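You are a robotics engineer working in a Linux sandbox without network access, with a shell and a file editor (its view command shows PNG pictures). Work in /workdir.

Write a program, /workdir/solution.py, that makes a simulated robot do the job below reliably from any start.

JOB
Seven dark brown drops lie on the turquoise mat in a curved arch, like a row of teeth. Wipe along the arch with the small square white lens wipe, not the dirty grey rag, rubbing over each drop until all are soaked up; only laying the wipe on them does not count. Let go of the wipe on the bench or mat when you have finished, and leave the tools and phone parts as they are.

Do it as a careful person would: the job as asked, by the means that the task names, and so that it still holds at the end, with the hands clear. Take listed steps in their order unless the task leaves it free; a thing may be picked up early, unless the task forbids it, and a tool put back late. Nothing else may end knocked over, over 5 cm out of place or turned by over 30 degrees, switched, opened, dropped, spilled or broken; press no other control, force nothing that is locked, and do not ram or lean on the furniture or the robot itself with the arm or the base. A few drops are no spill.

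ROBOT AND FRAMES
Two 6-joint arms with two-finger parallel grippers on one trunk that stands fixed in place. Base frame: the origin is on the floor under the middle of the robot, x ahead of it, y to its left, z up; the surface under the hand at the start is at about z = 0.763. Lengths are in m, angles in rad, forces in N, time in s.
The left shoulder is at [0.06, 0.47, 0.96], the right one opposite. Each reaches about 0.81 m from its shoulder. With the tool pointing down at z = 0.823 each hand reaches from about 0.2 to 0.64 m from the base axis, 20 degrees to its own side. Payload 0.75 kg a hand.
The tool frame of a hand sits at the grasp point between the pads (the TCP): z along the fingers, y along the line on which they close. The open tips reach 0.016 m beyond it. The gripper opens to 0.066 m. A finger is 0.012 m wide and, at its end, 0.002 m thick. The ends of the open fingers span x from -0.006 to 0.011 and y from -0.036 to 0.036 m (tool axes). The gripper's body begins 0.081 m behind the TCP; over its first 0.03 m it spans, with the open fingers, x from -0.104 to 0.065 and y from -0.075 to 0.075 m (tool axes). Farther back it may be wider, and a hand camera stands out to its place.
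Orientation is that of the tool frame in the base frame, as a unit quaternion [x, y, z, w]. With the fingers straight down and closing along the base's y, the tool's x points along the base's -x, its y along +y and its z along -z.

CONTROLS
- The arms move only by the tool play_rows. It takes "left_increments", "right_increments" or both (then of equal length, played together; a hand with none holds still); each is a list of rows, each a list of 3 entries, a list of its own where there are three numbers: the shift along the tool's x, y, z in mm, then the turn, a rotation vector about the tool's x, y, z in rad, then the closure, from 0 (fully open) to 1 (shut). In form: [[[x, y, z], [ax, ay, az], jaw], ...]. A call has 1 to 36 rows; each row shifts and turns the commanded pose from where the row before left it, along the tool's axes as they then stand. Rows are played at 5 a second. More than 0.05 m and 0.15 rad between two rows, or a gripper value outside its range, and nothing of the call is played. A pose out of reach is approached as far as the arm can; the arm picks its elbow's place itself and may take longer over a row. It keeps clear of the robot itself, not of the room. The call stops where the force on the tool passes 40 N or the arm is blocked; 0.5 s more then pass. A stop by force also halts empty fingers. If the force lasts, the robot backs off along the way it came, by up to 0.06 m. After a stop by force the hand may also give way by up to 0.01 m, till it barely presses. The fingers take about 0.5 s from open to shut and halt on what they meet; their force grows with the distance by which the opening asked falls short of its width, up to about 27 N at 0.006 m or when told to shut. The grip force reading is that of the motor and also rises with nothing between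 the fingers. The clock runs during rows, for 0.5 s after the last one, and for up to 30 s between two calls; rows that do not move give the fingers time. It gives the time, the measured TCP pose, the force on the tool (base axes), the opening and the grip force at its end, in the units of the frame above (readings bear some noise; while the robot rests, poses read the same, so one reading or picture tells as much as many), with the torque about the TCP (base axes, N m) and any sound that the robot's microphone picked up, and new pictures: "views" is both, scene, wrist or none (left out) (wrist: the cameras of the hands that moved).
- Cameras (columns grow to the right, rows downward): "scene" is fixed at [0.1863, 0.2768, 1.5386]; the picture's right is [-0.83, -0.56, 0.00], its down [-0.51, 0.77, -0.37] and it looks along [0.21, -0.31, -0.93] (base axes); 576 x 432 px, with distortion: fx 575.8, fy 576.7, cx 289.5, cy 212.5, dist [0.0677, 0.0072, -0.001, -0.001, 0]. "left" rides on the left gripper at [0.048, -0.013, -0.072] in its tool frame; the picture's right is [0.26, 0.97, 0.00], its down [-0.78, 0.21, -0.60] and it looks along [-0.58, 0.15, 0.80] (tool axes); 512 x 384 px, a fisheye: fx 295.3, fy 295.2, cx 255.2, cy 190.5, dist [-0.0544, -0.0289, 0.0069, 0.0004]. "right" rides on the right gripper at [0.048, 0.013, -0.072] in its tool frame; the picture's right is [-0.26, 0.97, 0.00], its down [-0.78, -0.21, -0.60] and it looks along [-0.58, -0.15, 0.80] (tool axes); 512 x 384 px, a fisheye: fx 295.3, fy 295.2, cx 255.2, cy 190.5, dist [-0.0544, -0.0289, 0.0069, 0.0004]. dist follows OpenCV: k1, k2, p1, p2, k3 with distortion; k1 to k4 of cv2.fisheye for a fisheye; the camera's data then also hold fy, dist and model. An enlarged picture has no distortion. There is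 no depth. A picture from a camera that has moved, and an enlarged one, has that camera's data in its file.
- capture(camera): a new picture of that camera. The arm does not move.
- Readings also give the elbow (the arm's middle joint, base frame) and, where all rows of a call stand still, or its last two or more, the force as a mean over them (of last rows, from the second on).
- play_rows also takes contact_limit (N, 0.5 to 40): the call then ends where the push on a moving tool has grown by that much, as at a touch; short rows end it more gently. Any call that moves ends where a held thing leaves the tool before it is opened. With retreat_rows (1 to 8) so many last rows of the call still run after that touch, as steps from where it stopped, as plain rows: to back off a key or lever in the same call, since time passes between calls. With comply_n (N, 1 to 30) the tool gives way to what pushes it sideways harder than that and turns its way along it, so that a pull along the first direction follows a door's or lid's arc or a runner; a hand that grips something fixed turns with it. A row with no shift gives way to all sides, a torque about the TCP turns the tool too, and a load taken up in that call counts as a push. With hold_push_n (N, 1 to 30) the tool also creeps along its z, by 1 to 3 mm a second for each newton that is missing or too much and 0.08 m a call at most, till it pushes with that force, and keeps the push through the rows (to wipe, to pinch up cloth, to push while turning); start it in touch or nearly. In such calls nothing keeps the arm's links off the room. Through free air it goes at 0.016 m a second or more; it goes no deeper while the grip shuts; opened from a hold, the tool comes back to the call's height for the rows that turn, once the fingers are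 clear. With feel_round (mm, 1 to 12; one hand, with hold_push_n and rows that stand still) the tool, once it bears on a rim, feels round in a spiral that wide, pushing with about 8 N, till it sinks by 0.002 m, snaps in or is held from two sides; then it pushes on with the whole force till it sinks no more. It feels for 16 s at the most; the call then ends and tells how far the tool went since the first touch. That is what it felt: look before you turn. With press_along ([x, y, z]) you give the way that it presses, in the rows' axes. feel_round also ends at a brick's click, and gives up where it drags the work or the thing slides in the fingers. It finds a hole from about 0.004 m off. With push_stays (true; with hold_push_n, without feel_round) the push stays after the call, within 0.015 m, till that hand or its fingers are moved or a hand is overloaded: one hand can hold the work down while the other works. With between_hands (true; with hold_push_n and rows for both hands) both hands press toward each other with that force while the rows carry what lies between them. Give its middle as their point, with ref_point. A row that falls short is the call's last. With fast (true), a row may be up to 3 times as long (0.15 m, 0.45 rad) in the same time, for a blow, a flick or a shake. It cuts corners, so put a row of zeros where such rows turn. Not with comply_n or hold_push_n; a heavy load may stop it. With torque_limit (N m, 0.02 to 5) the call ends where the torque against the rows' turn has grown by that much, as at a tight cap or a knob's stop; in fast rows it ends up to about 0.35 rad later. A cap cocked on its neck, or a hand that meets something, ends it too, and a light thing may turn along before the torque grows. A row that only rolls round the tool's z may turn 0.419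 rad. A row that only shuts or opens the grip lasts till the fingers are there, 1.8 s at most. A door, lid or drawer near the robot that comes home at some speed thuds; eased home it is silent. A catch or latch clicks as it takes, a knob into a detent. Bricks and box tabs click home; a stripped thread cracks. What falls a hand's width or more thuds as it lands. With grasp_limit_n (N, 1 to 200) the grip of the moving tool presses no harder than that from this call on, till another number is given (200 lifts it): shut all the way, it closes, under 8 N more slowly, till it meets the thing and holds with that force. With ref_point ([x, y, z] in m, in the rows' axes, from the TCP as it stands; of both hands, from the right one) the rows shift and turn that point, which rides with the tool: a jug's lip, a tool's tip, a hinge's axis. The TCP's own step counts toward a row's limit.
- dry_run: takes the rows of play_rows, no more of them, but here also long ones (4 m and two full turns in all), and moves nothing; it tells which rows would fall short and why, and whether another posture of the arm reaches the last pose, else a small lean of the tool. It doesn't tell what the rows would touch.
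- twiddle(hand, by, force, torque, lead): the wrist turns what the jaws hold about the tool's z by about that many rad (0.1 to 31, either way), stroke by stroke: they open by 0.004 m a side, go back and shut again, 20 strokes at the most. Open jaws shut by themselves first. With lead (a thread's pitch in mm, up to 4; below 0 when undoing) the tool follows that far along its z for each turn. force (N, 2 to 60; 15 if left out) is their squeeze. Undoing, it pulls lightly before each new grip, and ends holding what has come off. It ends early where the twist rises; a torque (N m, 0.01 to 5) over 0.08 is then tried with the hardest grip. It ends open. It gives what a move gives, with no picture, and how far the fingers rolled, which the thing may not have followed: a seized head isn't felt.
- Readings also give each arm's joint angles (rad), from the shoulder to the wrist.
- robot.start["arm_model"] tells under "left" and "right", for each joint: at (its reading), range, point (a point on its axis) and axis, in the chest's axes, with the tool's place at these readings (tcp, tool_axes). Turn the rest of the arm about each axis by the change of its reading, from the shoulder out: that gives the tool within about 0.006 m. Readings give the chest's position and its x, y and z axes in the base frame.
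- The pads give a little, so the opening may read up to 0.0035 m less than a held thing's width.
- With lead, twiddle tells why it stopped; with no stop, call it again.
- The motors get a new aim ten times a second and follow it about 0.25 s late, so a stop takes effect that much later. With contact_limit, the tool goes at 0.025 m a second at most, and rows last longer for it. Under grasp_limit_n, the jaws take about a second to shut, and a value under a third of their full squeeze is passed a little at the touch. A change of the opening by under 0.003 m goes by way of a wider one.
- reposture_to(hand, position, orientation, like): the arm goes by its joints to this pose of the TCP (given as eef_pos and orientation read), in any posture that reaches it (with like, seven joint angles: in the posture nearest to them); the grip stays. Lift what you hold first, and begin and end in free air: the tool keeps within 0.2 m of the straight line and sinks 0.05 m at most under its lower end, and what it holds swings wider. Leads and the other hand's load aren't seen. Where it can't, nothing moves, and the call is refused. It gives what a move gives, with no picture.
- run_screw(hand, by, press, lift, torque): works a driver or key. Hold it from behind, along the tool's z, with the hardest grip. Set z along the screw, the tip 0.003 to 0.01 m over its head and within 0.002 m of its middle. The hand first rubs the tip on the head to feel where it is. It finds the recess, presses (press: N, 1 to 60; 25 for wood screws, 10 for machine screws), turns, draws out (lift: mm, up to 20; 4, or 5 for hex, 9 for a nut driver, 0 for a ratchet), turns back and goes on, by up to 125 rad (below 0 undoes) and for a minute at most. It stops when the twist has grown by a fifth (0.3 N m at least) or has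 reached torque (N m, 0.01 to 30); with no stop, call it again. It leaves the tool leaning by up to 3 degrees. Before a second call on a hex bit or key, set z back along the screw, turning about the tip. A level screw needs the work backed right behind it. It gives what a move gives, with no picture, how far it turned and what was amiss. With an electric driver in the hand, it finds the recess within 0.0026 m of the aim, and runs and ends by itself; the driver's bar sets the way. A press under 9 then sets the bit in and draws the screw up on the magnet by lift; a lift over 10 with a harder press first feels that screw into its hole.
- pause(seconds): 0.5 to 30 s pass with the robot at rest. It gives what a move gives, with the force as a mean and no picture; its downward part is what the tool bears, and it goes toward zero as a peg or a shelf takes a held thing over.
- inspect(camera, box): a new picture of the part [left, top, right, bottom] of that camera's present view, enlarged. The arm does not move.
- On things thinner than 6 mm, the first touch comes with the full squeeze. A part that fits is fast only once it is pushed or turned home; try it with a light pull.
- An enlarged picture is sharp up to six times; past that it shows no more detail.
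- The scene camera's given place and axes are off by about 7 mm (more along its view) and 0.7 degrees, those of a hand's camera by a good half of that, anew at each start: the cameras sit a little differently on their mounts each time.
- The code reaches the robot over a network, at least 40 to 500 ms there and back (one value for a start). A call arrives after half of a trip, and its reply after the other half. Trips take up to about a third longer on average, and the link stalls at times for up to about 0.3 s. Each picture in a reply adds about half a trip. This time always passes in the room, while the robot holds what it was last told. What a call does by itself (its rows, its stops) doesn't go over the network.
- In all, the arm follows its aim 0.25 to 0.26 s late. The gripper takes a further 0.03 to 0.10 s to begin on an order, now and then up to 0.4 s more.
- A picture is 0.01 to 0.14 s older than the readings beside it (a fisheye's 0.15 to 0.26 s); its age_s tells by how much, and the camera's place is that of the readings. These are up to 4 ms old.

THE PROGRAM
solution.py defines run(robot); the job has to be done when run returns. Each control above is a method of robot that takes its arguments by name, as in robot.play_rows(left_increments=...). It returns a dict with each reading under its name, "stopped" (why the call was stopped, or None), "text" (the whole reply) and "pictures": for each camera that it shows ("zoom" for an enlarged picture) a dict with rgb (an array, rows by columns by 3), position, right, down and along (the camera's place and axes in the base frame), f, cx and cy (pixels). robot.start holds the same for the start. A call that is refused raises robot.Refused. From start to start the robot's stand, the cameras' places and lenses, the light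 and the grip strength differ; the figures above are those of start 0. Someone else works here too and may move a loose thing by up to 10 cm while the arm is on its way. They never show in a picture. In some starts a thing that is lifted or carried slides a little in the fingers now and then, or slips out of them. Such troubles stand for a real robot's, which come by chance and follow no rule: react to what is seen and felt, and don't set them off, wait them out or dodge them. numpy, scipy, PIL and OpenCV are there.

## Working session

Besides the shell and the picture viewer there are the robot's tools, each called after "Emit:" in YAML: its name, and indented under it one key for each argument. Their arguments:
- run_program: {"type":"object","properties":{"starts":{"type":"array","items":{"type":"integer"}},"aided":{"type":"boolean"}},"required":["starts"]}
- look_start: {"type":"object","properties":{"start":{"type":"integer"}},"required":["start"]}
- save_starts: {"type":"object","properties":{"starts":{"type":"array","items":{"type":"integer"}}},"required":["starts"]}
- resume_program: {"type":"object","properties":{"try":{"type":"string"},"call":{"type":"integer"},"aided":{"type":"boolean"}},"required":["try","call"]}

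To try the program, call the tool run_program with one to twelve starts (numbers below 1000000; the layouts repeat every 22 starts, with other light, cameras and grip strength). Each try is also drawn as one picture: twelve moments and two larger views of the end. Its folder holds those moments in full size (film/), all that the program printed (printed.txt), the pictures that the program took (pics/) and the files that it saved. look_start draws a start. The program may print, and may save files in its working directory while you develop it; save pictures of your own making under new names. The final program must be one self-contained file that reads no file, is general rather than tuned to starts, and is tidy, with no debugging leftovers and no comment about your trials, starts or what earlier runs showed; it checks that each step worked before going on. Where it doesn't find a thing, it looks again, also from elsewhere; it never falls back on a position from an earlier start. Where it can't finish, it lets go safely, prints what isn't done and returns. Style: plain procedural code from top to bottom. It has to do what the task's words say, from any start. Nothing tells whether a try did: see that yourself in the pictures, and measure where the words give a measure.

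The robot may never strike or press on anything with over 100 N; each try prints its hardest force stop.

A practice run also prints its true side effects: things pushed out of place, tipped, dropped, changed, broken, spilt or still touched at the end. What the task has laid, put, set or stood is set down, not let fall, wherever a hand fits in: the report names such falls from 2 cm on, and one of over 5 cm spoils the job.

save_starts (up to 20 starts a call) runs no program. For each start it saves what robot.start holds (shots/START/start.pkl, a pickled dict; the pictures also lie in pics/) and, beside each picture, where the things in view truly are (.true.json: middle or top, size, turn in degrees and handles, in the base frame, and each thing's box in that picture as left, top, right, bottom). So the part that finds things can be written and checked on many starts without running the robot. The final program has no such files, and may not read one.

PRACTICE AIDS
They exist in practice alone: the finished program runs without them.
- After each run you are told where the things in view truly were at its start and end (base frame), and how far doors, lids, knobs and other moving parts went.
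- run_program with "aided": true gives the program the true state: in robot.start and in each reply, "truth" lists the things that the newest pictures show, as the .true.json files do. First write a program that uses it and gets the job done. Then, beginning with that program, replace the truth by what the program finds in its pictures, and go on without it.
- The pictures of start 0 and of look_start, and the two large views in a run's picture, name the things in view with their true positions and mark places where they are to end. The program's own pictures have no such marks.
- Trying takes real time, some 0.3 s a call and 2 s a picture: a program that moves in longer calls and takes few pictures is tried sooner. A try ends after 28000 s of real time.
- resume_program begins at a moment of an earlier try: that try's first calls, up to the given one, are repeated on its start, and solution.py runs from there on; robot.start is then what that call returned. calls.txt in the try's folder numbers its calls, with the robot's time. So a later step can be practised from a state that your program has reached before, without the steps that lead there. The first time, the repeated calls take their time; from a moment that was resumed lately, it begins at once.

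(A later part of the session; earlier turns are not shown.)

Emit:
run_program:
  starts: [62,63,64,65,66,67,68,69]

```text
start 62: the program ran to its end; ended at 713 s after 215 calls; force stops 0; side effects: none; picture: runs/048_start62/film.png
truly, at the start (base frame, m): lens wipe middle [0.39, 0.24, 0.764], its own corners [[0.365, 0.292, 0.767], [0.343, 0.207, 0.763], [0.415, 0.189, 0.764], [0.436, 0.274, 0.766]], 100% lying open; steel spatula middle [0.358, -0.054, 0.765], turned 54.0 degrees; black tweezers arm middle [0.396, -0.049, 0.767], turned to 3.0 degrees (shut 3.0, open 0.0); black tweezers middle [0.403, -0.045, 0.764], turned 29.0 degrees; glue crumb middle [0.347, -0.119, 0.764], turned -90.0 degrees; glue syringe plunger middle [0.417, -0.057, 0.766], slid to 0.0 (shut 0.0, open 0.019); glue syringe middle [0.449, -0.039, 0.766], turned -150.0 degrees; spray pump middle [0.635, 0.427, 0.924], slid to -0.0 (shut 0.0, open 0.006); new screen middle [0.442, 0.38, 0.769], turned -178.0 degrees; flux syringe plunger middle [0.387, -0.14, 0.766], slid to 0.0 (shut 0.0, open 0.019); open phone frame middle [0.435, 0.378, 0.765], turned 179.0 degrees; steel spudger middle [0.442, -0.08, 0.766], turned 23.0 degrees; backlight panel middle [0.426, 0.375, 0.761], turned -177.0 degrees; film tab middle [0.397, 0.336, 0.76], turned -90.0 degrees; flux syringe middle [0.424, -0.129, 0.766], turned -164.0 degrees; data plug middle [0.341, -0.18, 0.768], turned 165.0 degrees
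truly, at the end (base frame, m): lens wipe middle [0.389, 0.207, 0.765], its own corners [[0.378, 0.227, 0.763], [0.381, 0.214, 0.763], [0.398, 0.209, 0.763], [0.396, 0.225, 0.763]], 17% lying open; laminator lid middle [0.436, 0.602, 0.861], turned to -0.0 degrees (shut 0.0, open 100.0); contact strip middle [0.343, 0.427, 0.76], turned -90.0 degrees; tape wad middle [0.341, 0.442, 0.761], turned -90.0 degrees; contact strip middle [0.338, 0.429, 0.76], turned -90.0 degrees; new screen middle [0.442, 0.38, 0.769], turned -178.0 degrees; open phone frame middle [0.435, 0.378, 0.765], turned 179.0 degrees; backlight panel middle [0.426, 0.375, 0.761], turned -177.0 degrees; laminator power switch middle [0.297, 0.575, 0.809], turned to -12.0 degrees (shut -12.0, open 12.0); film tab middle [0.397, 0.336, 0.76], turned -90.0 degrees; vacuum laminator middle [0.435, 0.602, 0.806], turned -90.0 degrees; laminator start button middle [0.3, 0.62, 0.81], slid to -0.0 (shut 0.0, open 0.002); side key middle [0.447, 0.287, 0.766], turned -90.0 degrees; foil scrap middle [0.532, 0.439, 0.76], turned -90.0 degrees; nine key middle [0.551, 0.411, 0.774], slid to -0.0 (shut 0.0, open 0.001); six key middle [0.55, 0.404, 0.774], slid to -0.0 (shut 0.0, open 0.001)
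truly, parts that move: black tweezers arm turns from 3 (shut) to 0 (open) degrees: 3 at the start, 3 to 3 on the way, 3 at the end; glue syringe plunger slides from 0 (shut) to 19 (open) mm: 0 at the start, 0 to 0 on the way, 0 at the end; spray pump slides from 0 (shut) to 6 (open) mm: -0 at the start, -0 to -0 on the way, -0 at the end; flux syringe plunger slides from 0 (shut) to 19 (open) mm: 0 at the start, 0 to 0 on the way, 0 at the end; laminator lid turns from 0 (shut) to 100 (open) degrees: -0 at the start, -0 to -0 on the way, -0 at the end; three key slides from 0 (shut) to 1 (open) mm: -0 at the start, -0 to -0 on the way, -0 at the end; six key slides from 0 (shut) to 1 (open) mm: -0 at the start, -0 to -0 on the way, -0 at the end; nine key slides from 0 (shut) to 1 (open) mm: -0 at the start, -0 to -0 on the way, -0 at the end
Not done: 2 droplet(s), 54 mm2 in all, are left on the mat.

start 63: the program ran to its end; ended at 828 s after 255 calls; force stops 0; side effects: none; picture: runs/048_start63/film.png
truly, at the start (base frame, m): lens wipe middle [0.39, 0.24, 0.764], its own corners [[0.365, 0.292, 0.767], [0.343, 0.207, 0.763], [0.415, 0.189, 0.764], [0.436, 0.274, 0.766]], 100% lying open; steel spatula middle [0.358, -0.054, 0.765], turned 54.0 degrees; black tweezers arm middle [0.396, -0.049, 0.767], turned to 3.0 degrees (shut 3.0, open 0.0); black tweezers middle [0.403, -0.045, 0.764], turned 29.0 degrees; glue syringe plunger middle [0.417, -0.057, 0.766], slid to 0.0 (shut 0.0, open 0.019); glue crumb middle [0.347, -0.119, 0.764], turned -90.0 degrees; laminator lid middle [0.436, 0.602, 0.861], turned to -0.0 degrees (shut 0.0, open 100.0); new screen middle [0.442, 0.38, 0.769], turned -178.0 degrees; open phone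 frame middle [0.435, 0.378, 0.765], turned 179.0 degrees; glue syringe middle [0.449, -0.039, 0.766], turned -150.0 degrees; backlight panel middle [0.426, 0.375, 0.761], turned -177.0 degrees; tape wad middle [0.341, 0.442, 0.761], turned -90.0 degrees; film tab middle [0.397, 0.336, 0.76], turned -90.0 degrees; flux syringe plunger middle [0.387, -0.14, 0.766], slid to 0.0 (shut 0.0, open 0.019); steel spudger middle [0.442, -0.08, 0.766], turned 23.0 degrees; spray pump middle [0.635, 0.427, 0.924], slid to -0.0 (shut 0.0, open 0.006)
truly, at the end (base frame, m): lens wipe middle [0.394, 0.217, 0.764], its own corners [[0.386, 0.239, 0.765], [0.385, 0.23, 0.763], [0.406, 0.205, 0.765], [0.401, 0.232, 0.763]], 13% lying open; laminator lid middle [0.436, 0.602, 0.861], turned to -0.0 degrees (shut 0.0, open 100.0); contact strip middle [0.343, 0.427, 0.76], turned -90.0 degrees; tape wad middle [0.341, 0.442, 0.761], turned -90.0 degrees; contact strip middle [0.338, 0.429, 0.76], turned -90.0 degrees; new screen middle [0.442, 0.38, 0.769], turned -178.0 degrees; open phone frame middle [0.435, 0.378, 0.765], turned 179.0 degrees; backlight panel middle [0.426, 0.375, 0.761], turned -177.0 degrees; laminator power switch middle [0.297, 0.575, 0.809], turned to -12.0 degrees (shut -12.0, open 12.0); film tab middle [0.397, 0.336, 0.76], turned -90.0 degrees; vacuum laminator middle [0.435, 0.602, 0.806], turned -90.0 degrees; spray pump middle [0.635, 0.427, 0.924], slid to -0.0 (shut 0.0, open 0.006); side key middle [0.447, 0.287, 0.766], turned -90.0 degrees; plastic spacer middle [0.537, 0.449, 0.761], turned -90.0 degrees; charging port flex middle [0.484, 0.266, 0.766], turned -118.0 degrees; frame clip middle [0.491, 0.277, 0.765], turned -90.0 degrees
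truly, parts that move: black tweezers arm turns from 3 (shut) to 0 (open) degrees: 3 at the start, 3 to 3 on the way, 3 at the end; glue syringe plunger slides from 0 (shut) to 19 (open) mm: 0 at the start, 0 to 0 on the way, 0 at the end; laminator lid turns from 0 (shut) to 100 (open) degrees: -0 at the start, -0 to -0 on the way, -0 at the end; flux syringe plunger slides from 0 (shut) to 19 (open) mm: 0 at the start, 0 to 0 on the way, 0 at the end; spray pump slides from 0 (shut) to 6 (open) mm: -0 at the start, -0 to -0 on the way, -0 at the end; laminator power switch turns from -12 (shut) to 12 (open) degrees: -12 at the start, -12 to -12 on the way, -12 at the end; steel tweezers arm turns from 3 (shut) to 0 (open) degrees: 3 at the start, 3 to 3 on the way, 3 at the end
Not done: 6 droplet(s), 226 mm2 in all, are left on the mat.

start 64: the program ran to its end; ended at 462 s after 164 calls; force stops 0; side effects: none; picture: runs/048_start64/film.png
truly, at the start (base frame, m): lens wipe middle [0.39, 0.24, 0.764], its own corners [[0.365, 0.292, 0.767], [0.343, 0.206, 0.763], [0.415, 0.189, 0.764], [0.436, 0.274, 0.766]], 100% lying open; new screen middle [0.443, 0.38, 0.769], turned -178.0 degrees; backlight panel middle [0.427, 0.375, 0.761], turned -177.0 degrees; open phone frame middle [0.435, 0.378, 0.765], turned 179.0 degrees; film tab middle [0.397, 0.336, 0.76], turned -90.0 degrees; steel spatula middle [0.358, -0.054, 0.765], turned 54.0 degrees; contact strip middle [0.344, 0.427, 0.76], turned -90.0 degrees; black tweezers arm middle [0.396, -0.049, 0.767], turned to 3.0 degrees (shut 3.0, open 0.0); contact strip middle [0.338, 0.429, 0.76], turned -90.0 degrees; black tweezers middle [0.403, -0.045, 0.764], turned 29.0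 degrees; tape wad middle [0.341, 0.442, 0.761], turned -90.0 degrees; glue syringe plunger middle [0.417, -0.058, 0.766], slid to 0.0 (shut 0.0, open 0.019); glue syringe middle [0.449, -0.039, 0.766], turned -150.0 degrees; steel spudger middle [0.442, -0.08, 0.766], turned 23.0 degrees; glue crumb middle [0.347, -0.119, 0.764], turned -90.0 degrees; tape scrap middle [0.49, -0.014, 0.763], turned -90.0 degrees
truly, at the end (base frame, m): lens wipe middle [0.391, 0.207, 0.764], its own corners [[0.38, 0.221, 0.764], [0.391, 0.217, 0.763], [0.4, 0.216, 0.763], [0.397, 0.207, 0.771]], 13% lying open; contact strip middle [0.344, 0.427, 0.76], turned -90.0 degrees; contact strip middle [0.338, 0.429, 0.76], turned -90.0 degrees; tape wad middle [0.341, 0.442, 0.761], turned -90.0 degrees; laminator lid middle [0.436, 0.602, 0.861], turned to -0.0 degrees (shut 0.0, open 100.0); new screen middle [0.443, 0.38, 0.769], turned -178.0 degrees; open phone frame middle [0.435, 0.378, 0.765], turned 179.0 degrees; backlight panel middle [0.427, 0.375, 0.761], turned -177.0 degrees; film tab middle [0.397, 0.336, 0.76], turned -90.0 degrees; vacuum laminator middle [0.435, 0.602, 0.806], turned -90.0 degrees; charging port flex middle [0.484, 0.266, 0.766], turned -118.0 degrees; frame clip middle [0.491, 0.277, 0.765], turned -90.0 degrees; okay key middle [0.562, 0.386, 0.774], slid to -0.0 (shut 0.0, open 0.001); keypad phone middle [0.561, 0.374, 0.767], turned -94.0 degrees; toothbrush head middle [0.473, 0.244, 0.769], turned -43.0 degrees; lens ring middle [0.519, 0.263, 0.764], turned -90.0 degrees
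truly, parts that move: black tweezers arm turns from 3 (shut) to 0 (open) degrees: 3 at the start, 3 to 3 on the way, 3 at the end; glue syringe plunger slides from 0 (shut) to 19 (open) mm: 0 at the start, 0 to 0 on the way, 0 at the end; laminator lid turns from 0 (shut) to 100 (open) degrees: -0 at the start, -0 to -0 on the way, -0 at the end; laminator power switch turns from -12 (shut) to 12 (open) degrees: -12 at the start, -12 to -12 on the way, -12 at the end; eight key slides from 0 (shut) to 1 (open) mm: -0 at the start, -0 to -0 on the way, -0 at the end; zero key slides from 0 (shut) to 1 (open) mm: -0 at the start, -0 to -0 on the way, -0 at the end; spray pump slides from 0 (shut) to 6 (open) mm: -0 at the start, -0 to -0 on the way, -0 at the end; okay key slides from 0 (shut) to 1 (open) mm: -0 at the start, -0 to -0 on the way, -0 at the end
The arch is wiped, and no drop is to be seen on the mat.

start 65: the program ran to its end; ended at 916 s after 271 calls; force stops 0; side effects: none; picture: runs/048_start65/film.png
truly, at the start (base frame, m): lens wipe middle [0.39, 0.24, 0.764], its own corners [[0.365, 0.292, 0.767], [0.343, 0.207, 0.763], [0.415, 0.189, 0.764], [0.436, 0.274, 0.766]], 100% lying open; steel spatula middle [0.358, -0.054, 0.765], turned 54.0 degrees; black tweezers arm middle [0.396, -0.049, 0.767], turned to 3.0 degrees (shut 3.0, open 0.0); black tweezers middle [0.403, -0.045, 0.764], turned 29.0 degrees; glue crumb middle [0.347, -0.119, 0.764], turned -90.0 degrees; glue syringe plunger middle [0.417, -0.057, 0.766], slid to 0.0 (shut 0.0, open 0.019); flux syringe plunger middle [0.387, -0.14, 0.766], slid to 0.0 (shut 0.0, open 0.019); glue syringe middle [0.449, -0.039, 0.766], turned -150.0 degrees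; data plug middle [0.341, -0.18, 0.768], turned 165.0 degrees; flux syringe middle [0.424, -0.129, 0.766], turned -164.0 degrees; steel spudger middle [0.442, -0.08, 0.766], turned 23.0 degrees; steel tweezers arm middle [0.413, -0.158, 0.767], turned to 3.0 degrees (shut 3.0, open 0.0); steel tweezers middle [0.419, -0.156, 0.764], turned 16.0 degrees; abrasive pad middle [0.358, -0.213, 0.767], turned -91.0 degrees; tape scrap middle [0.49, -0.014, 0.763], turned -90.0 degrees; tape wad middle [0.341, 0.442, 0.761], turned -90.0 degrees
truly, at the end (base frame, m): lens wipe middle [0.39, 0.218, 0.764], its own corners [[0.386, 0.239, 0.764], [0.378, 0.218, 0.764], [0.399, 0.217, 0.763], [0.392, 0.238, 0.763]], 12% lying open; contact strip middle [0.343, 0.427, 0.76], turned -90.0 degrees; tape wad middle [0.341, 0.442, 0.761], turned -90.0 degrees; contact strip middle [0.338, 0.429, 0.76], turned -90.0 degrees; laminator lid middle [0.436, 0.602, 0.861], turned to -0.0 degrees (shut 0.0, open 100.0); laminator power switch middle [0.297, 0.575, 0.809], turned to -12.0 degrees (shut -12.0, open 12.0); new screen middle [0.442, 0.38, 0.769], turned -178.0 degrees; backlight panel middle [0.426, 0.375, 0.761], turned -177.0 degrees; open phone frame middle [0.435, 0.378, 0.765], turned 179.0 degrees; film tab middle [0.397, 0.336, 0.76], turned -90.0 degrees; vacuum laminator middle [0.435, 0.602, 0.806], turned -90.0 degrees; spray pump middle [0.635, 0.427, 0.924], slid to -0.0 (shut 0.0, open 0.006); foil scrap middle [0.532, 0.439, 0.76], turned -90.0 degrees; nine key middle [0.551, 0.411, 0.774], slid to -0.0 (shut 0.0, open 0.001); six key middle [0.55, 0.404, 0.774], slid to -0.0 (shut 0.0, open 0.001); three key middle [0.55, 0.397, 0.774], slid to -0.0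 (shut 0.0, open 0.001)
truly, parts that move: black tweezers arm turns from 3 (shut) to 0 (open) degrees: 3 at the start, 3 to 3 on the way, 3 at the end; glue syringe plunger slides from 0 (shut) to 19 (open) mm: 0 at the start, 0 to 0 on the way, 0 at the end; flux syringe plunger slides from 0 (shut) to 19 (open) mm: 0 at the start, 0 to 0 on the way, 0 at the end; steel tweezers arm turns from 3 (shut) to 0 (open) degrees: 3 at the start, 3 to 3 on the way, 3 at the end; laminator lid turns from 0 (shut) to 100 (open) degrees: -0 at the start, -0 to -0 on the way, -0 at the end; laminator power switch turns from -12 (shut) to 12 (open) degrees: -12 at the start, -12 to -12 on the way, -12 at the end; spray pump slides from 0 (shut) to 6 (open) mm: -0 at the start, -0 to -0 on the way, -0 at the end; laminator start button slides from 0 (shut) to 2 (open) mm: -0 at the start, -0 to -0 on the way, -0 at the end
Not done: 6 droplet(s), 231 mm2 in all, are left on the mat.

start 66: the program ran to its end; ended at 573 s after 206 calls; force stops 0; side effects: none; picture: runs/048_start66/film.png
truly, at the start (base frame, m): lens wipe middle [0.39, 0.19, 0.764], its own corners [[0.365, 0.242, 0.767], [0.343, 0.156, 0.763], [0.415, 0.139, 0.764], [0.436, 0.224, 0.766]], 100% lying open; spray pump middle [0.635, 0.377, 0.924], slid to -0.0 (shut 0.0, open 0.006); steel spatula middle [0.358, -0.104, 0.765], turned 54.0 degrees; black tweezers arm middle [0.396, -0.099, 0.767], turned to 3.0 degrees (shut 3.0, open 0.0); black tweezers middle [0.403, -0.095, 0.764], turned 29.0 degrees; new screen middle [0.443, 0.33, 0.769], turned -178.0 degrees; three key middle [0.55, 0.347, 0.774], slid to -0.0 (shut 0.0, open 0.001); open phone frame middle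 [0.435, 0.328, 0.765], turned 179.0 degrees; six key middle [0.551, 0.354, 0.774], slid to -0.0 (shut 0.0, open 0.001); nine key middle [0.551, 0.361, 0.774], slid to -0.0 (shut 0.0, open 0.001); glue syringe plunger middle [0.417, -0.108, 0.766], slid to 0.0 (shut 0.0, open 0.019); hash key middle [0.552, 0.367, 0.774], slid to -0.0 (shut 0.0, open 0.001); okay key middle [0.562, 0.336, 0.774], slid to -0.0 (shut 0.0, open 0.001); two key middle [0.563, 0.346, 0.774], slid to -0.0 (shut 0.0, open 0.001); five key middle [0.563, 0.353, 0.774], slid to -0.0 (shut 0.0, open 0.001); backlight panel middle [0.426, 0.325, 0.761], turned -177.0 degrees
truly, at the end (base frame, m): lens wipe middle [0.389, 0.18, 0.764], its own corners [[0.378, 0.194, 0.763], [0.379, 0.188, 0.764], [0.397, 0.183, 0.764], [0.399, 0.192, 0.763]], 12% lying open; laminator lid middle [0.436, 0.552, 0.861], turned to -0.0 degrees (shut 0.0, open 100.0); laminator power switch middle [0.297, 0.525, 0.809], turned to -12.0 degrees (shut -12.0, open 12.0); tape wad middle [0.341, 0.392, 0.761], turned -90.0 degrees; contact strip middle [0.344, 0.377, 0.76], turned -90.0 degrees; contact strip middle [0.338, 0.379, 0.76], turned -90.0 degrees; vacuum laminator middle [0.435, 0.552, 0.806], turned -90.0 degrees; new screen middle [0.443, 0.33, 0.769], turned -178.0 degrees; open phone frame middle [0.435, 0.328, 0.765], turned 179.0 degrees; backlight panel middle [0.426, 0.325, 0.761], turned -177.0 degrees; film tab middle [0.397, 0.286, 0.76], turned -90.0 degrees; spray pump middle [0.635, 0.377, 0.924], slid to -0.0 (shut 0.0, open 0.006); foil scrap middle [0.532, 0.389, 0.76], turned -90.0 degrees; plastic spacer middle [0.537, 0.399, 0.761], turned -90.0 degrees; hash key middle [0.552,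 0.367, 0.774], slid to -0.0 (shut 0.0, open 0.001); nine key middle [0.551, 0.361, 0.774], slid to -0.0 (shut 0.0, open 0.001)
truly, parts that move: spray pump slides from 0 (shut) to 6 (open) mm: -0 at the start, -0 to -0 on the way, -0 at the end; black tweezers arm turns from 3 (shut) to 0 (open) degrees: 3 at the start, 3 to 3 on the way, 3 at the end; three key slides from 0 (shut) to 1 (open) mm: -0 at the start, -0 to -0 on the way, -0 at the end; six key slides from 0 (shut) to 1 (open) mm: -0 at the start, -0 to -0 on the way, -0 at the end; nine key slides from 0 (shut) to 1 (open) mm: -0 at the start, -0 to -0 on the way, -0 at the end; glue syringe plunger slides from 0 (shut) to 19 (open) mm: 0 at the start, 0 to 0 on the way, 0 at the end; hash key slides from 0 (shut) to 1 (open) mm: -0 at the start, -0 to -0 on the way, -0 at the end; okay key slides from 0 (shut) to 1 (open) mm: -0 at the start, -0 to -0 on the way, -0 at the end
The arch is wiped, and no drop is to be seen on the mat.

start 67: the program ran to its end; ended at 1000 s after 321 calls; force stops 0; side effects: none; picture: runs/048_start67/film.png
truly, at the start (base frame, m): lens wipe middle [0.34, 0.24, 0.764], its own corners [[0.315, 0.292, 0.767], [0.293, 0.207, 0.763], [0.365, 0.189, 0.764], [0.386, 0.274, 0.766]], 100% lying open; steel spatula middle [0.308, -0.054, 0.765], turned 54.0 degrees; black tweezers arm middle [0.346, -0.049, 0.767], turned to 3.0 degrees (shut 3.0, open 0.0); black tweezers middle [0.353, -0.045, 0.764], turned 29.0 degrees; laminator lid middle [0.386, 0.602, 0.861], turned to -0.0 degrees (shut 0.0, open 100.0); glue syringe plunger middle [0.367, -0.057, 0.766], slid to 0.0 (shut 0.0, open 0.019); glue syringe middle [0.399, -0.039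, 0.766], turned -150.0 degrees; glue crumb middle [0.297, -0.119, 0.764], turned -90.0 degrees; steel spudger middle [0.392, -0.08, 0.766], turned 23.0 degrees; tape scrap middle [0.44, -0.014, 0.763], turned -90.0 degrees; laminator power switch middle [0.247, 0.575, 0.809], turned to -12.0 degrees (shut -12.0, open 12.0); vacuum laminator middle [0.385, 0.602, 0.806], turned -90.0 degrees; plastic disc middle [0.441, 0.12, 0.763], turned -90.0 degrees; crumpled tape middle [0.469, 0.019, 0.773], turned -91.0 degrees; memory card middle [0.461, 0.066, 0.763], turned -90.0 degrees; eject pin middle [0.454, 0.103, 0.763], turned 100.0 degrees
truly, at the end (base frame, m): lens wipe middle [0.332, 0.212, 0.764], its own corners [[0.327, 0.232, 0.763], [0.326, 0.226, 0.763], [0.343, 0.218, 0.765], [0.346, 0.209, 0.765]], 12% lying open; laminator lid middle [0.386, 0.602, 0.861], turned to -0.0 degrees (shut 0.0, open 100.0); new screen middle [0.392, 0.38, 0.769], turned -178.0 degrees; spray pump middle [0.585, 0.427, 0.924], slid to -0.0 (shut 0.0, open 0.006); open phone frame middle [0.385, 0.378, 0.765], turned 179.0 degrees; backlight panel middle [0.376, 0.375, 0.761], turned -177.0 degrees; contact strip middle [0.293, 0.427, 0.76], turned -90.0 degrees; tape wad middle [0.291, 0.442, 0.761], turned -90.0 degrees; contact strip middle [0.288, 0.429, 0.76], turned -90.0 degrees; vacuum laminator middle [0.385, 0.602, 0.806], turned -90.0 degrees; film tab middle [0.347, 0.336, 0.76], turned -90.0 degrees; nine key middle [0.501, 0.411, 0.774], slid to -0.0 (shut 0.0, open 0.001); hash key middle [0.502, 0.417, 0.774], slid to -0.0 (shut 0.0, open 0.001); six key middle [0.5, 0.404, 0.774], slid to -0.0 (shut 0.0, open 0.001); foil scrap middle [0.482, 0.439, 0.76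], turned -90.0 degrees; three key middle [0.5, 0.397, 0.774], slid to -0.0 (shut 0.0, open 0.001)
truly, parts that move: black tweezers arm turns from 3 (shut) to 0 (open) degrees: 3 at the start, 3 to 3 on the way, 3 at the end; laminator lid turns from 0 (shut) to 100 (open) degrees: -0 at the start, -0 to -0 on the way, -0 at the end; glue syringe plunger slides from 0 (shut) to 19 (open) mm: 0 at the start, 0 to 0 on the way, 0 at the end; laminator power switch turns from -12 (shut) to 12 (open) degrees: -12 at the start, -12 to -12 on the way, -12 at the end; spray pump slides from 0 (shut) to 6 (open) mm: -0 at the start, -0 to -0 on the way, -0 at the end; hash key slides from 0 (shut) to 1 (open) mm: -0 at the start, -0 to -0 on the way, -0 at the end; nine key slides from 0 (shut) to 1 (open) mm: -0 at the start, -0 to -0 on the way, -0 at the end; six key slides from 0 (shut) to 1 (open) mm: -0 at the start, -0 to -0 on the way, -0 at the end
Not done: 5 droplet(s), 291 mm2 in all, are left on the mat.

start 68: the program ran to its end; ended at 772 s after 258 calls; force stops 0; side effects: none; picture: runs/048_start68/film.png
truly, at the start (base frame, m): lens wipe middle [0.39, 0.24, 0.764], its own corners [[0.365, 0.292, 0.767], [0.343, 0.206, 0.763], [0.415, 0.189, 0.764], [0.436, 0.274, 0.766]], 100% lying open; steel spatula middle [0.358, -0.054, 0.765], turned 54.0 degrees; black tweezers arm middle [0.396, -0.049, 0.767], turned to 3.0 degrees (shut 3.0, open 0.0); black tweezers middle [0.403, -0.045, 0.764], turned 29.0 degrees; glue crumb middle [0.347, -0.119, 0.764], turned -90.0 degrees; glue syringe plunger middle [0.417, -0.058, 0.766], slid to 0.0 (shut 0.0, open 0.019); glue syringe middle [0.449, -0.039, 0.766], turned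 -150.0 degrees; flux syringe plunger middle [0.387, -0.14, 0.766], slid to 0.0 (shut 0.0, open 0.019); flux syringe middle [0.424, -0.129, 0.766], turned -164.0 degrees; data plug middle [0.341, -0.181, 0.768], turned 165.0 degrees; steel spudger middle [0.442, -0.08, 0.766], turned 23.0 degrees; film tab middle [0.397, 0.336, 0.76], turned -90.0 degrees; steel tweezers arm middle [0.413, -0.158, 0.767], turned to 3.0 degrees (shut 3.0, open 0.0); steel tweezers middle [0.419, -0.156, 0.764], turned 16.0 degrees; new screen middle [0.443, 0.38, 0.769], turned -178.0 degrees; backlight panel middle [0.427, 0.375, 0.761], turned -177.0 degrees
truly, at the end (base frame, m): lens wipe middle [0.389, 0.218, 0.764], its own corners [[0.384, 0.226, 0.765], [0.369, 0.229, 0.763], [0.397, 0.217, 0.763], [0.393, 0.227, 0.763]], 10% lying open; contact strip middle [0.344, 0.427, 0.76], turned -90.0 degrees; contact strip middle [0.338, 0.429, 0.76], turned -90.0 degrees; tape wad middle [0.341, 0.442, 0.761], turned -90.0 degrees; laminator lid middle [0.436, 0.602, 0.861], turned to -0.0 degrees (shut 0.0, open 100.0); new screen middle [0.443, 0.38, 0.769], turned -178.0 degrees; open phone frame middle [0.435, 0.378, 0.765], turned 179.0 degrees; backlight panel middle [0.427, 0.375, 0.761], turned -177.0 degrees; film tab middle [0.397, 0.336, 0.76], turned -90.0 degrees; vacuum laminator middle [0.435, 0.602, 0.806], turned -90.0 degrees; six key middle [0.551, 0.404, 0.774], slid to -0.0 (shut 0.0, open 0.001); three key middle [0.55, 0.397, 0.774], slid to -0.0 (shut 0.0, open 0.001); nine key middle [0.551, 0.411, 0.774], slid to -0.0 (shut 0.0, open 0.001); foil scrap middle [0.532, 0.439, 0.76], turned -90.0 degrees; hash key middle [0.552, 0.417, 0.774], slid to -0.0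 (shut 0.0, open 0.001); plastic spacer middle [0.537, 0.449, 0.761], turned -90.0 degrees
truly, parts that move: black tweezers arm turns from 3 (shut) to 0 (open) degrees: 3 at the start, 3 to 3 on the way, 3 at the end; glue syringe plunger slides from 0 (shut) to 19 (open) mm: 0 at the start, 0 to 0 on the way, 0 at the end; flux syringe plunger slides from 0 (shut) to 19 (open) mm: 0 at the start, 0 to 0 on the way, 0 at the end; steel tweezers arm turns from 3 (shut) to 0 (open) degrees: 3 at the start, 3 to 3 on the way, 3 at the end; three key slides from 0 (shut) to 1 (open) mm: -0 at the start, -0 to -0 on the way, -0 at the end; six key slides from 0 (shut) to 1 (open) mm: -0 at the start, -0 to -0 on the way, -0 at the end; spray pump slides from 0 (shut) to 6 (open) mm: -0 at the start, -0 to -0 on the way, -0 at the end; laminator lid turns from 0 (shut) to 100 (open) degrees: -0 at the start, -0 to -0 on the way, -0 at the end
The arch is wiped, and no drop is to be seen on the mat.

start 69: the program ran to its end; ended at 595 s after 208 calls; force stops 0; side effects: none; picture: runs/048_start69/film.png
truly, at the start (base frame, m): lens wipe middle [0.39, 0.19, 0.764], its own corners [[0.365, 0.242, 0.767], [0.343, 0.156, 0.763], [0.415, 0.139, 0.764], [0.436, 0.224, 0.766]], 100% lying open; film tab middle [0.397, 0.286, 0.76], turned -90.0 degrees; new screen middle [0.443, 0.33, 0.769], turned -178.0 degrees; backlight panel middle [0.426, 0.325, 0.761], turned -177.0 degrees; open phone frame middle [0.435, 0.328, 0.765], turned 179.0 degrees; steel spatula middle [0.358, -0.104, 0.765], turned 54.0 degrees; charging port flex middle [0.484, 0.216, 0.766], turned -118.0 degrees; tape wad middle [0.341, 0.392, 0.761], turned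 -90.0 degrees; frame clip middle [0.491, 0.227, 0.765], turned -90.0 degrees; toothbrush head middle [0.473, 0.194, 0.769], turned -43.0 degrees; black tweezers arm middle [0.396, -0.099, 0.767], turned to 3.0 degrees (shut 3.0, open 0.0); black tweezers middle [0.403, -0.095, 0.764], turned 29.0 degrees; spray pump middle [0.635, 0.377, 0.924], slid to -0.0 (shut 0.0, open 0.006); glue syringe plunger middle [0.417, -0.108, 0.766], slid to 0.0 (shut 0.0, open 0.019); glue crumb middle [0.347, -0.169, 0.764], turned -90.0 degrees; lens ring middle [0.519, 0.213, 0.764], turned -90.0 degrees
truly, at the end (base frame, m): lens wipe middle [0.387, 0.154, 0.764], its own corners [[0.383, 0.177, 0.763], [0.376, 0.16, 0.763], [0.397, 0.135, 0.77], [0.393, 0.167, 0.765]], 14% lying open; laminator lid middle [0.436, 0.552, 0.861], turned to -0.0 degrees (shut 0.0, open 100.0); tape wad middle [0.341, 0.392, 0.761], turned -90.0 degrees; vacuum laminator middle [0.435, 0.552, 0.806], turned -90.0 degrees; contact strip middle [0.344, 0.377, 0.76], turned -90.0 degrees; contact strip middle [0.338, 0.379, 0.76], turned -90.0 degrees; new screen middle [0.443, 0.33, 0.769], turned -178.0 degrees; open phone frame middle [0.435, 0.328, 0.765], turned 179.0 degrees; backlight panel middle [0.426, 0.325, 0.761], turned -177.0 degrees; film tab middle [0.397, 0.286, 0.76], turned -90.0 degrees; keypad phone middle [0.561, 0.324, 0.767], turned -94.0 degrees; data plug middle [0.341, -0.231, 0.768], turned 165.0 degrees; glue crumb middle [0.347, -0.169, 0.764], turned -90.0 degrees; frame clip middle [0.491, 0.227, 0.765], turned -90.0 degrees; charging port flex middle [0.484, 0.216, 0.766], turned -118.0 degrees; abrasive pad middle [0.358, -0.263, 0.767], turned -91.0 degrees
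truly, parts that move: black tweezers arm turns from 3 (shut) to 0 (open) degrees: 3 at the start, 3 to 3 on the way, 3 at the end; spray pump slides from 0 (shut) to 6 (open) mm: -0 at the start, -0 to -0 on the way, -0 at the end; glue syringe plunger slides from 0 (shut) to 19 (open) mm: 0 at the start, 0 to 0 on the way, 0 at the end; laminator lid turns from 0 (shut) to 100 (open) degrees: -0 at the start, -0 to -0 on the way, -0 at the end; laminator power switch turns from -12 (shut) to 12 (open) degrees: -12 at the start, -12 to -12 on the way, -12 at the end; flux syringe plunger slides from 0 (shut) to 19 (open) mm: 0 at the start, 0 to 0 on the way, 0 at the end; steel tweezers arm turns from 3 (shut) to 0 (open) degrees: 3 at the start, 3 to 3 on the way, 3 at the end
The arch is wiped, and no drop is to be seen on the mat.
```

```bash
cd /workdir/dev; cat sum.py; python3 sum.py 048; cat ov.py; cat tot.py
```

```text
import sys,re,glob
for d in sorted(glob.glob('/workdir/runs/%s_*'%sys.argv[1]),key=lambda d:int(d.split('start')[1])):
    L=open(d+'/log.txt').read().splitlines()
    print(d.split('/')[-1],[l for l in L if l.startswith('variant')],'pinches',sum(l.startswith('PINCH') for l in L),'areas',[int(l.split()[2]) for l in L if l.startswith('SURVEY')],[l for l in L if l.startswith(('lying','put','arch r'))])
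    S=[l for l in L if l.startswith('SURVEY')]
    if S: print('     ',S[-1][:230])
    for l in L:
        if 'stopped' in l or 'REACH' in l: print('     ',l[:150])
048_start62 [] pinches 1 areas [436, 63, 55, 35, 34, 45, 54] ['lying [0.3926, 0.2041] [0.4295, 0.236, 0.817]']
      SURVEY area 54 [(34, 0.358, 0.013), (20, 0.442, 0.136)]
048_start63 [] pinches 1 areas [598, 223, 138, 134, 182, 336, 226] ['lying [0.3993, 0.2125] [0.4356, 0.2355, 0.8168]']
      SURVEY area 226 [(161, 0.406, 0.106), (21, 0.392, 0.256), (14, 0.378, 0.146), (11, 0.417, 0.036), (10, 0.423, 0.137), (7, 0.445, 0.042)]
048_start64 [] pinches 2 areas [214, 75, 12, 10, 0] ['lying [0.3885, 0.2091] [0.4256, 0.238, 0.8129]']
      SURVEY area 0 []
048_start65 [] pinches 1 areas [463, 166, 150, 245, 204, 203, 231] ['lying [0.393, 0.2177] [0.4112, 0.2391, 0.8147]']
      SURVEY area 231 [(74, 0.442, 0.135), (48, 0.409, 0.022), (45, 0.44, 0.045), (27, 0.371, 0.239), (21, 0.426, 0.059), (15, 0.406, 0.108)]
048_start66 [] pinches 3 areas [192, 79, 43, 52, 38, 0] ['lying [0.4301, 0.2053] [0.429, 0.1863, 0.8142]', 'lying [0.3915, 0.1878] [0.4291, 0.1858, 0.8146]']
      SURVEY area 0 []
048_start67 [] pinches 2 areas [1047, 549, 420, 381, 344, 291] ['lying [0.3288, 0.2035] [0.3651, 0.2517, 0.816]']
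      SURVEY area 291 [(173, 0.391, 0.046), (80, 0.358, 0.027), (18, 0.388, 0.069), (15, 0.386, 0.138), (4, 0.391, 0.109)]
048_start68 [] pinches 2 areas [454, 280, 234, 84, 46, 11, 0] ['lying [0.4297, 0.2394] [0.4197, 0.2295, 0.8151]', 'lying [0.3828, 0.2188] [0.4209, 0.2304, 0.8155]']
      SURVEY area 0 []
048_start69 [] pinches 2 areas [339, 157, 67, 39, 67, 0] ['lying [0.3877, 0.1445] [0.4236, 0.178, 0.8106]']
      SURVEY area 0 []
"""rectified, contrast-enhanced surveys with the glides that led to them: ov.py RUN [first last]"""
import sys,glob,json,re,ast,numpy as np,cv2
sys.path.insert(0,'/workdir/dev')
import main as M
from PIL import Image,ImageDraw
def lp(f):
    j=json.load(open(f[:-4]+'.json')); p={k:(np.array(v) if isinstance(v,list) else v) for k,v in j.items()}
    p['rgb']=np.array(Image.open(f).convert('RGB')); return p
T=[]
for arg in sys.argv[1:]:
  d,*sel=arg.split(':'); d='/workdir/runs/'+d
  L=open(d+'/log.txt').read().splitlines()
  shift=np.array(ast.literal_eval(re.search(r'shift (\[.*?\])',[l for l in L if l.startswith('seen')][0]).group(1)))
  arch=np.array(ast.literal_eval([l for l in L if l.startswith('arch [')][0][5:]))+shift
  fs=sorted(glob.glob(d+'/pics/*zoom.png'),key=lambda f:int(f.split('/')[-1].split('_')[0]))
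  S=[[]]
  for l in L:
    if l.startswith('ZOOM'): S.append([])
    if l.startswith('GLIDE'): S[-1].append(np.array(ast.literal_eval(l[6:])))
  S=S[:-1][-len(fs):] or [[]]*len(fs); fs=fs[-len(S):]
  c=arch.mean(0)-[0.03,-0.012]; res=0.0005; W,H=520,320
  gy,gx=np.meshgrid(c[1]+res*(W/2-np.arange(W)),c[0]+res*(H/2-np.arange(H)))
  px=lambda p:((c[1]-p[1])/res+W/2,(c[0]-p[0])/res+H/2)
  for k in (eval('list(range(len(fs)))[%s]'%':'.join(sel)) if sel else range(len(fs))):
    p=lp(fs[k]); uv=M.project(p,np.dstack([gx,gy])-shift).astype(np.float32)
    im=cv2.remap(p['rgb'].astype(np.float32),uv[...,0],uv[...,1],cv2.INTER_LINEAR)
    R,G,B=im.transpose(2,0,1); mat=((G>1.5*R)&(B>1.5*R)&(B>0.95*G)&(G>60))
    yy,xx=np.mgrid[:H,:W]/500.; X=np.stack([xx**i*yy**j for i in range(4) for j in range(4-i)],-1); w=mat.copy()
    for _ in range(8):
        bg=X@np.linalg.lstsq(X[w],im[w],rcond=None)[0]; w=mat&(B>0.985*bg[...,2])&(B<1.06*bg[...,2])
    r=(im/np.maximum(bg,1)).astype(np.float32); rs=cv2.GaussianBlur(r,(0,0),0.7)
    pud=((r[...,2]<0.6)&(G>1.02*B)&(G>R)&(r[...,1]>0.17)).astype(np.uint8); pud[:15]=0; pud[:,:15]=0; out=[]
    for q in cv2.findContours(cv2.morphologyEx(pud,cv2.MORPH_CLOSE,np.ones((5,5))),cv2.RETR_EXTERNAL,cv2.CHAIN_APPROX_NONE)[0]:
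        m=cv2.drawContours(np.zeros_like(pud),[cv2.convexHull(q)],-1,1,-1)>0
        if m.sum()>6:
            pos=np.array([gx[m].mean(),gy[m].mean()])
            if pos[0]<arch[:,0].max()+0.022 and pos[1]>arch[-1,1]-0.075 and np.median(r[m&(pud>0)][:,0])<0.85: out.append((m.sum()*0.25,m.sum()*0.25*-np.log(np.percentile(r[m&(pud>0)][:,1],25)),np.linalg.norm(arch-pos,axis=1).min()))
    print('   ',[round(o[0]) for o in out])
    txt='%s/%d n %d area %d aOD %d near sites %d'%(d[-11:],k,len(out),sum(o[0] for o in out),sum(o[1] for o in out),sum(o[1] for o in out if o[2]<0.015)); print(txt)
    I=Image.fromarray(np.clip(210+(rs-1)*700,0,255).astype(np.uint8)); D=ImageDraw.Draw(I)
    for q in arch: x,y=px(q); D.ellipse([x-14,y-14,x+14,y+14],outline=(0,160,0))
    for i,s in enumerate(S[k]): D.line([px(q) for q in s],fill=(0,0,255)); D.text(px(s[-1]),str(i),fill=(255,0,0))
    D.rectangle([0,H-14,330,H],fill='white'); D.text((4,H-13),txt,fill=(200,0,0)); T.append(I)
n=min(3,len(T)); O=Image.new('RGB',(W*n,H*((len(T)+n-1)//n)))
for k,t in enumerate(T): O.paste(t,(W*(k%n),H*(k//n)))
O.save('/tmp/o.png')
"""total optical load on the mat per survey (film and droplets apart), against the survey before wiping"""
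import sys,glob,json,re,ast,numpy as np,cv2
sys.path.insert(0,'/workdir/dev')
import main as M
from PIL import Image
def lp(f):
    j=json.load(open(f[:-4]+'.json')); p={k:(np.array(v) if isinstance(v,list) else v) for k,v in j.items()}
    p['rgb']=np.array(Image.open(f).convert('RGB')); return p
for d in sys.argv[1:]:
  d='/workdir/runs/'+d; L=open(d+'/log.txt').read().splitlines()
  shift=np.array(ast.literal_eval(re.search(r'shift (\[.*?\])',[l for l in L if l.startswith('seen')][0]).group(1)))
  arch=np.array(ast.literal_eval([l for l in L if l.startswith('arch [')][0][5:]))+shift
  fs=sorted(glob.glob(d+'/pics/*zoom.png'),key=lambda f:int(f.split('/')[-1].split('_')[0]))[1:]
  c=arch.mean(0)-[0.03,-0.008]; res=0.0005; W,H=480,290
  gy,gx=np.meshgrid(c[1]+res*(W/2-np.arange(W)),c[0]+res*(H/2-np.arange(H)))
  R=[]
  for f in fs:
    p=lp(f); uv=M.project(p,np.dstack([gx,gy])-shift).astype(np.float32)
    R.append(np.log(np.maximum(cv2.GaussianBlur(cv2.remap(p['rgb'].astype(np.float32),uv[...,0],uv[...,1],cv2.INTER_LINEAR),(0,0),0.7),1)))
  r0=R[0]; med=np.median(r0.reshape(-1,3),0); drop=(r0[...,2]<med[2]-0.15)&(np.linalg.norm(np.dstack([gx,gy])[:,:,None]-arch,axis=3).min(2)<0.014)
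  m=cv2.dilate(drop.astype(np.uint8),np.ones((7,7)))
  bg=np.dstack([cv2.inpaint((r0[...,k]*1000).astype(np.float32),m,5,cv2.INPAINT_NS)/1000 for k in range(3)])
  ok=(np.abs(bg-med).max(2)<0.25)
  out=[]
  for r in R:
    od=bg-r; q=cv2.GaussianBlur(od[...,2].astype(np.float32),(0,0),3); dry=ok&(q<np.percentile(q[ok],30))&(q>np.percentile(q[ok],2))
    od-=od[dry].mean(0); q=cv2.GaussianBlur(od[...,2].astype(np.float32),(0,0),2)
    pud=cv2.dilate((ok&(od[...,2]>0.25)&(od[...,2]>od[...,0]+0.2)).astype(np.uint8),np.ones((5,5)))>0; film=ok&~pud&(q>0.022)&(q<0.2)
    out.append('%4d|%4d,%3d'%(od[...,1][pud].sum()/4,film.sum()/40,(od[...,2]-od[...,0])[film].sum()/4))
    if r is R[0]: print(d[-11:],'drop OD',od[drop&(od[...,2]>1)].mean(0).round(2),'(droplet aOD g | film area/10, film aOD b-r)')
  print('  ',' '.join(out)); print('   film OD last',od[film].mean(0).round(3))
```

```bash
cd /workdir/dev; python3 ov.py 048_start63 048_start67:2:8 | grep -v '^ '; grep -E "^(PINCH|STROKE|SKIP)" ../runs/048_start6{3,5,7}/log.txt | cut -d/ -f3- | cut -c1-140 | head -70
```

```text
048_start63/0 n 7 area 1152 aOD 1437 near sites 1437
048_start63/1 n 7 area 1151 aOD 1427 near sites 1427
048_start63/2 n 3 area 525 aOD 546 near sites 546
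048_start63/3 n 5 area 171 aOD 138 near sites 72
048_start63/4 n 6 area 91 aOD 69 near sites 40
048_start63/5 n 5 area 94 aOD 76 near sites 15
048_start63/6 n 5 area 135 aOD 126 near sites 6
048_start63/7 n 7 area 269 aOD 232 near sites 0
048_start63/8 n 4 area 163 aOD 145 near sites 3
048_start67/2 n 3 area 1011 aOD 881 near sites 816
048_start67/3 n 5 area 493 aOD 332 near sites 39
048_start67/4 n 5 area 368 aOD 236 near sites 28
048_start67/5 n 5 area 334 aOD 208 near sites 29
048_start67/6 n 3 area 295 aOD 195 near sites 0
048_start67/7 n 3 area 245 aOD 156 near sites 0
048_start63/log.txt:PINCH 0 True 0.0015 11.6
048_start63/log.txt:STROKE [0.4249, 0.0558] 367 heading 134 to [0.3488, 0.0217] cost 163.6 n 50
048_start63/log.txt:STROKE [0.4386, 0.0864] 127 heading 273 to [0.3866, 0.2174] cost 21.1 n 36
048_start63/log.txt:STROKE [0.3981, 0.0598] 104 heading 59 to [0.3346, -0.0281] cost 89.7 n 49
048_start63/log.txt:STROKE [0.4293, 0.0546] 86 heading 216 to [0.3329, 0.1984] cost 13.9 n 27
048_start63/log.txt:STROKE [0.4066, 0.1036] 77 heading 52 to [0.3374, 0.1509] cost 18.8 n 31
048_start63/log.txt:STROKE [0.443, 0.0803] 26 heading 178 to [0.3732, 0.2114] cost 10.7 n 23
048_start63/log.txt:STROKE [0.406, 0.1022] 40 heading 159 to [0.3486, 0.248] cost 7.0 n 20
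048_start63/log.txt:STROKE [0.3921, 0.0539] 35 heading 134 to [0.3378, 0.1983] cost 5.8 n 18
048_start63/log.txt:SKIP
048_start63/log.txt:STROKE [0.3865, 0.0726] 47 heading 115 to [0.3562, 0.242] cost 4.1 n 19
048_start63/log.txt:STROKE [0.4029, 0.1076] 40 heading 311 to [0.3325, 0.1447] cost 19.4 n 31
048_start63/log.txt:STROKE [0.444, 0.0959] 25 heading 134 to [0.3668, 0.2609] cost 7.9 n 20
048_start63/log.txt:STROKE [0.397, 0.0836] 109 heading 59 to [0.3402, 0.0329] cost 20.0 n 40
048_start63/log.txt:SKIP
048_start63/log.txt:STROKE [0.4438, 0.0961] 16 heading 273 to [0.3337, 0.0614] cost 13.1 n 22
048_start63/log.txt:STROKE [0.4058, 0.1053] 162 heading 77 to [0.3585, 0.0019] cost 30.9 n 46
048_start63/log.txt:SKIP
048_start63/log.txt:STROKE [0.4446, 0.0429] 62 heading 210 to [0.3631, 0.2238] cost 13.6 n 30
048_start65/log.txt:PINCH 0 True 0.0014 33.6
048_start65/log.txt:STROKE [0.3718, 0.2244] 319 heading 348 to [0.3417, 0.1716] cost 154.3 n 50
048_start65/log.txt:STROKE [0.4252, 0.0598] 95 heading 122 to [0.4484, 0.107] cost 35.0 n 50
048_start65/log.txt:SKIP
048_start65/log.txt:STROKE [0.4459, 0.1128] 65 heading 141 to [0.4209, 0.0044] cost 18.0 n 32
048_start65/log.txt:STROKE [0.4495, 0.0458] 42 heading 103 to [0.3371, -0.0079] cost 26.7 n 43
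048_start65/log.txt:STROKE [0.3705, 0.2389] 30 heading 229 to [0.3335, 0.1171] cost 35.8 n 15
048_start65/log.txt:STROKE [0.4444, 0.1087] 47 heading 229 to [0.3402, 0.2602] cost 17.3 n 32
048_start65/log.txt:STROKE [0.4499, 0.0464] 33 heading 222 to [0.4184, 0.2259] cost 15.4 n 36
048_start65/log.txt:SKIP
048_start65/log.txt:STROKE [0.4454, 0.0433] 99 heading 115 to [0.35, 0.0133] cost 34.1 n 46
048_start65/log.txt:STROKE [0.4453, 0.1114] 96 heading 96 to [0.3338, -0.0193] cost 105.4 n 50
048_start65/log.txt:STROKE [0.4078, 0.0215] 26 heading 185 to [0.3298, 0.0542] cost 37.9 n 11
048_start65/log.txt:STROKE [0.4405, 0.0437] 72 heading 197 to [0.3437, 0.2354] cost 12.3 n 31
048_start65/log.txt:STROKE [0.4422, 0.1353] 59 heading 109 to [0.3309, -0.0237] cost 58.1 n 37
048_start65/log.txt:STROKE [0.4074, 0.0219] 33 heading 96 to [0.415, 0.2029] cost 57.3 n 20
048_start65/log.txt:STROKE [0.4417, 0.1351] 55 heading 235 to [0.3518, 0.2591] cost 19.1 n 29
048_start65/log.txt:STROKE [0.4401, 0.0456] 43 heading 222 to [0.3329, 0.1893] cost 36.0 n 29
048_start65/log.txt:SKIP
048_start67/log.txt:PINCH 0 True 0.0008 33.4
048_start67/log.txt:PINCH -0.05 True 0.0019 32.9
048_start67/log.txt:STROKE [0.3703, 0.0595] 491 heading 109 to [0.3151, 0.0199] cost 283.3 n 50
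048_start67/log.txt:STROKE [0.3883, 0.1259] 479 heading 285 to [0.2782, 0.2674] cost 365.8 n 45
048_start67/log.txt:STROKE [0.2882, 0.2161] 77 heading 14 to [0.3603, 0.0291] cost 21.2 n 30
048_start67/log.txt:STROKE [0.3912, 0.0444] 227 heading 115 to [0.2789, 0.0706] cost 64.9 n 50
048_start67/log.txt:STROKE [0.3613, 0.0269] 159 heading 185 to [0.2969, 0.2608] cost 64.8 n 35
048_start67/log.txt:STROKE [0.3913, 0.1133] 64 heading 96 to [0.2745, -0.027] cost 50.0 n 49
048_start67/log.txt:STROKE [0.3912, 0.0444] 176 heading 115 to [0.2857, 0.0695] cost 39.9 n 50
048_start67/log.txt:STROKE [0.3626, 0.0267] 154 heading 197 to [0.311, 0.27] cost 79.6 n 37
048_start67/log.txt:STROKE [0.3857, 0.1382] 42 heading 103 to [0.2742, -0.0274] cost 54.1 n 40
048_start67/log.txt:STROKE [0.3919, 0.045] 172 heading 115 to [0.3954, 0.2033] cost 49.6 n 50
048_start67/log.txt:STROKE [0.3611, 0.0264] 126 heading 147 to [0.312, 0.2683] cost 86.2 n 31
048_start67/log.txt:STROKE [0.3856, 0.1382] 42 heading 279 to [0.2743, 0.2476] cost 21.5 n 45
048_start67/log.txt:STROKE [0.3907, 0.0451] 188 heading 122 to [0.3079, 0.0222] cost 65.2 n 50
048_start67/log.txt:STROKE [0.3555, 0.0266] 131 heading 90 to [0.2777, 0.0802] cost 83.4 n 50
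048_start67/log.txt:STROKE [0.3856, 0.1373] 12 heading 103 to [0.2764, -0.024] cost 25.3 n 36
```

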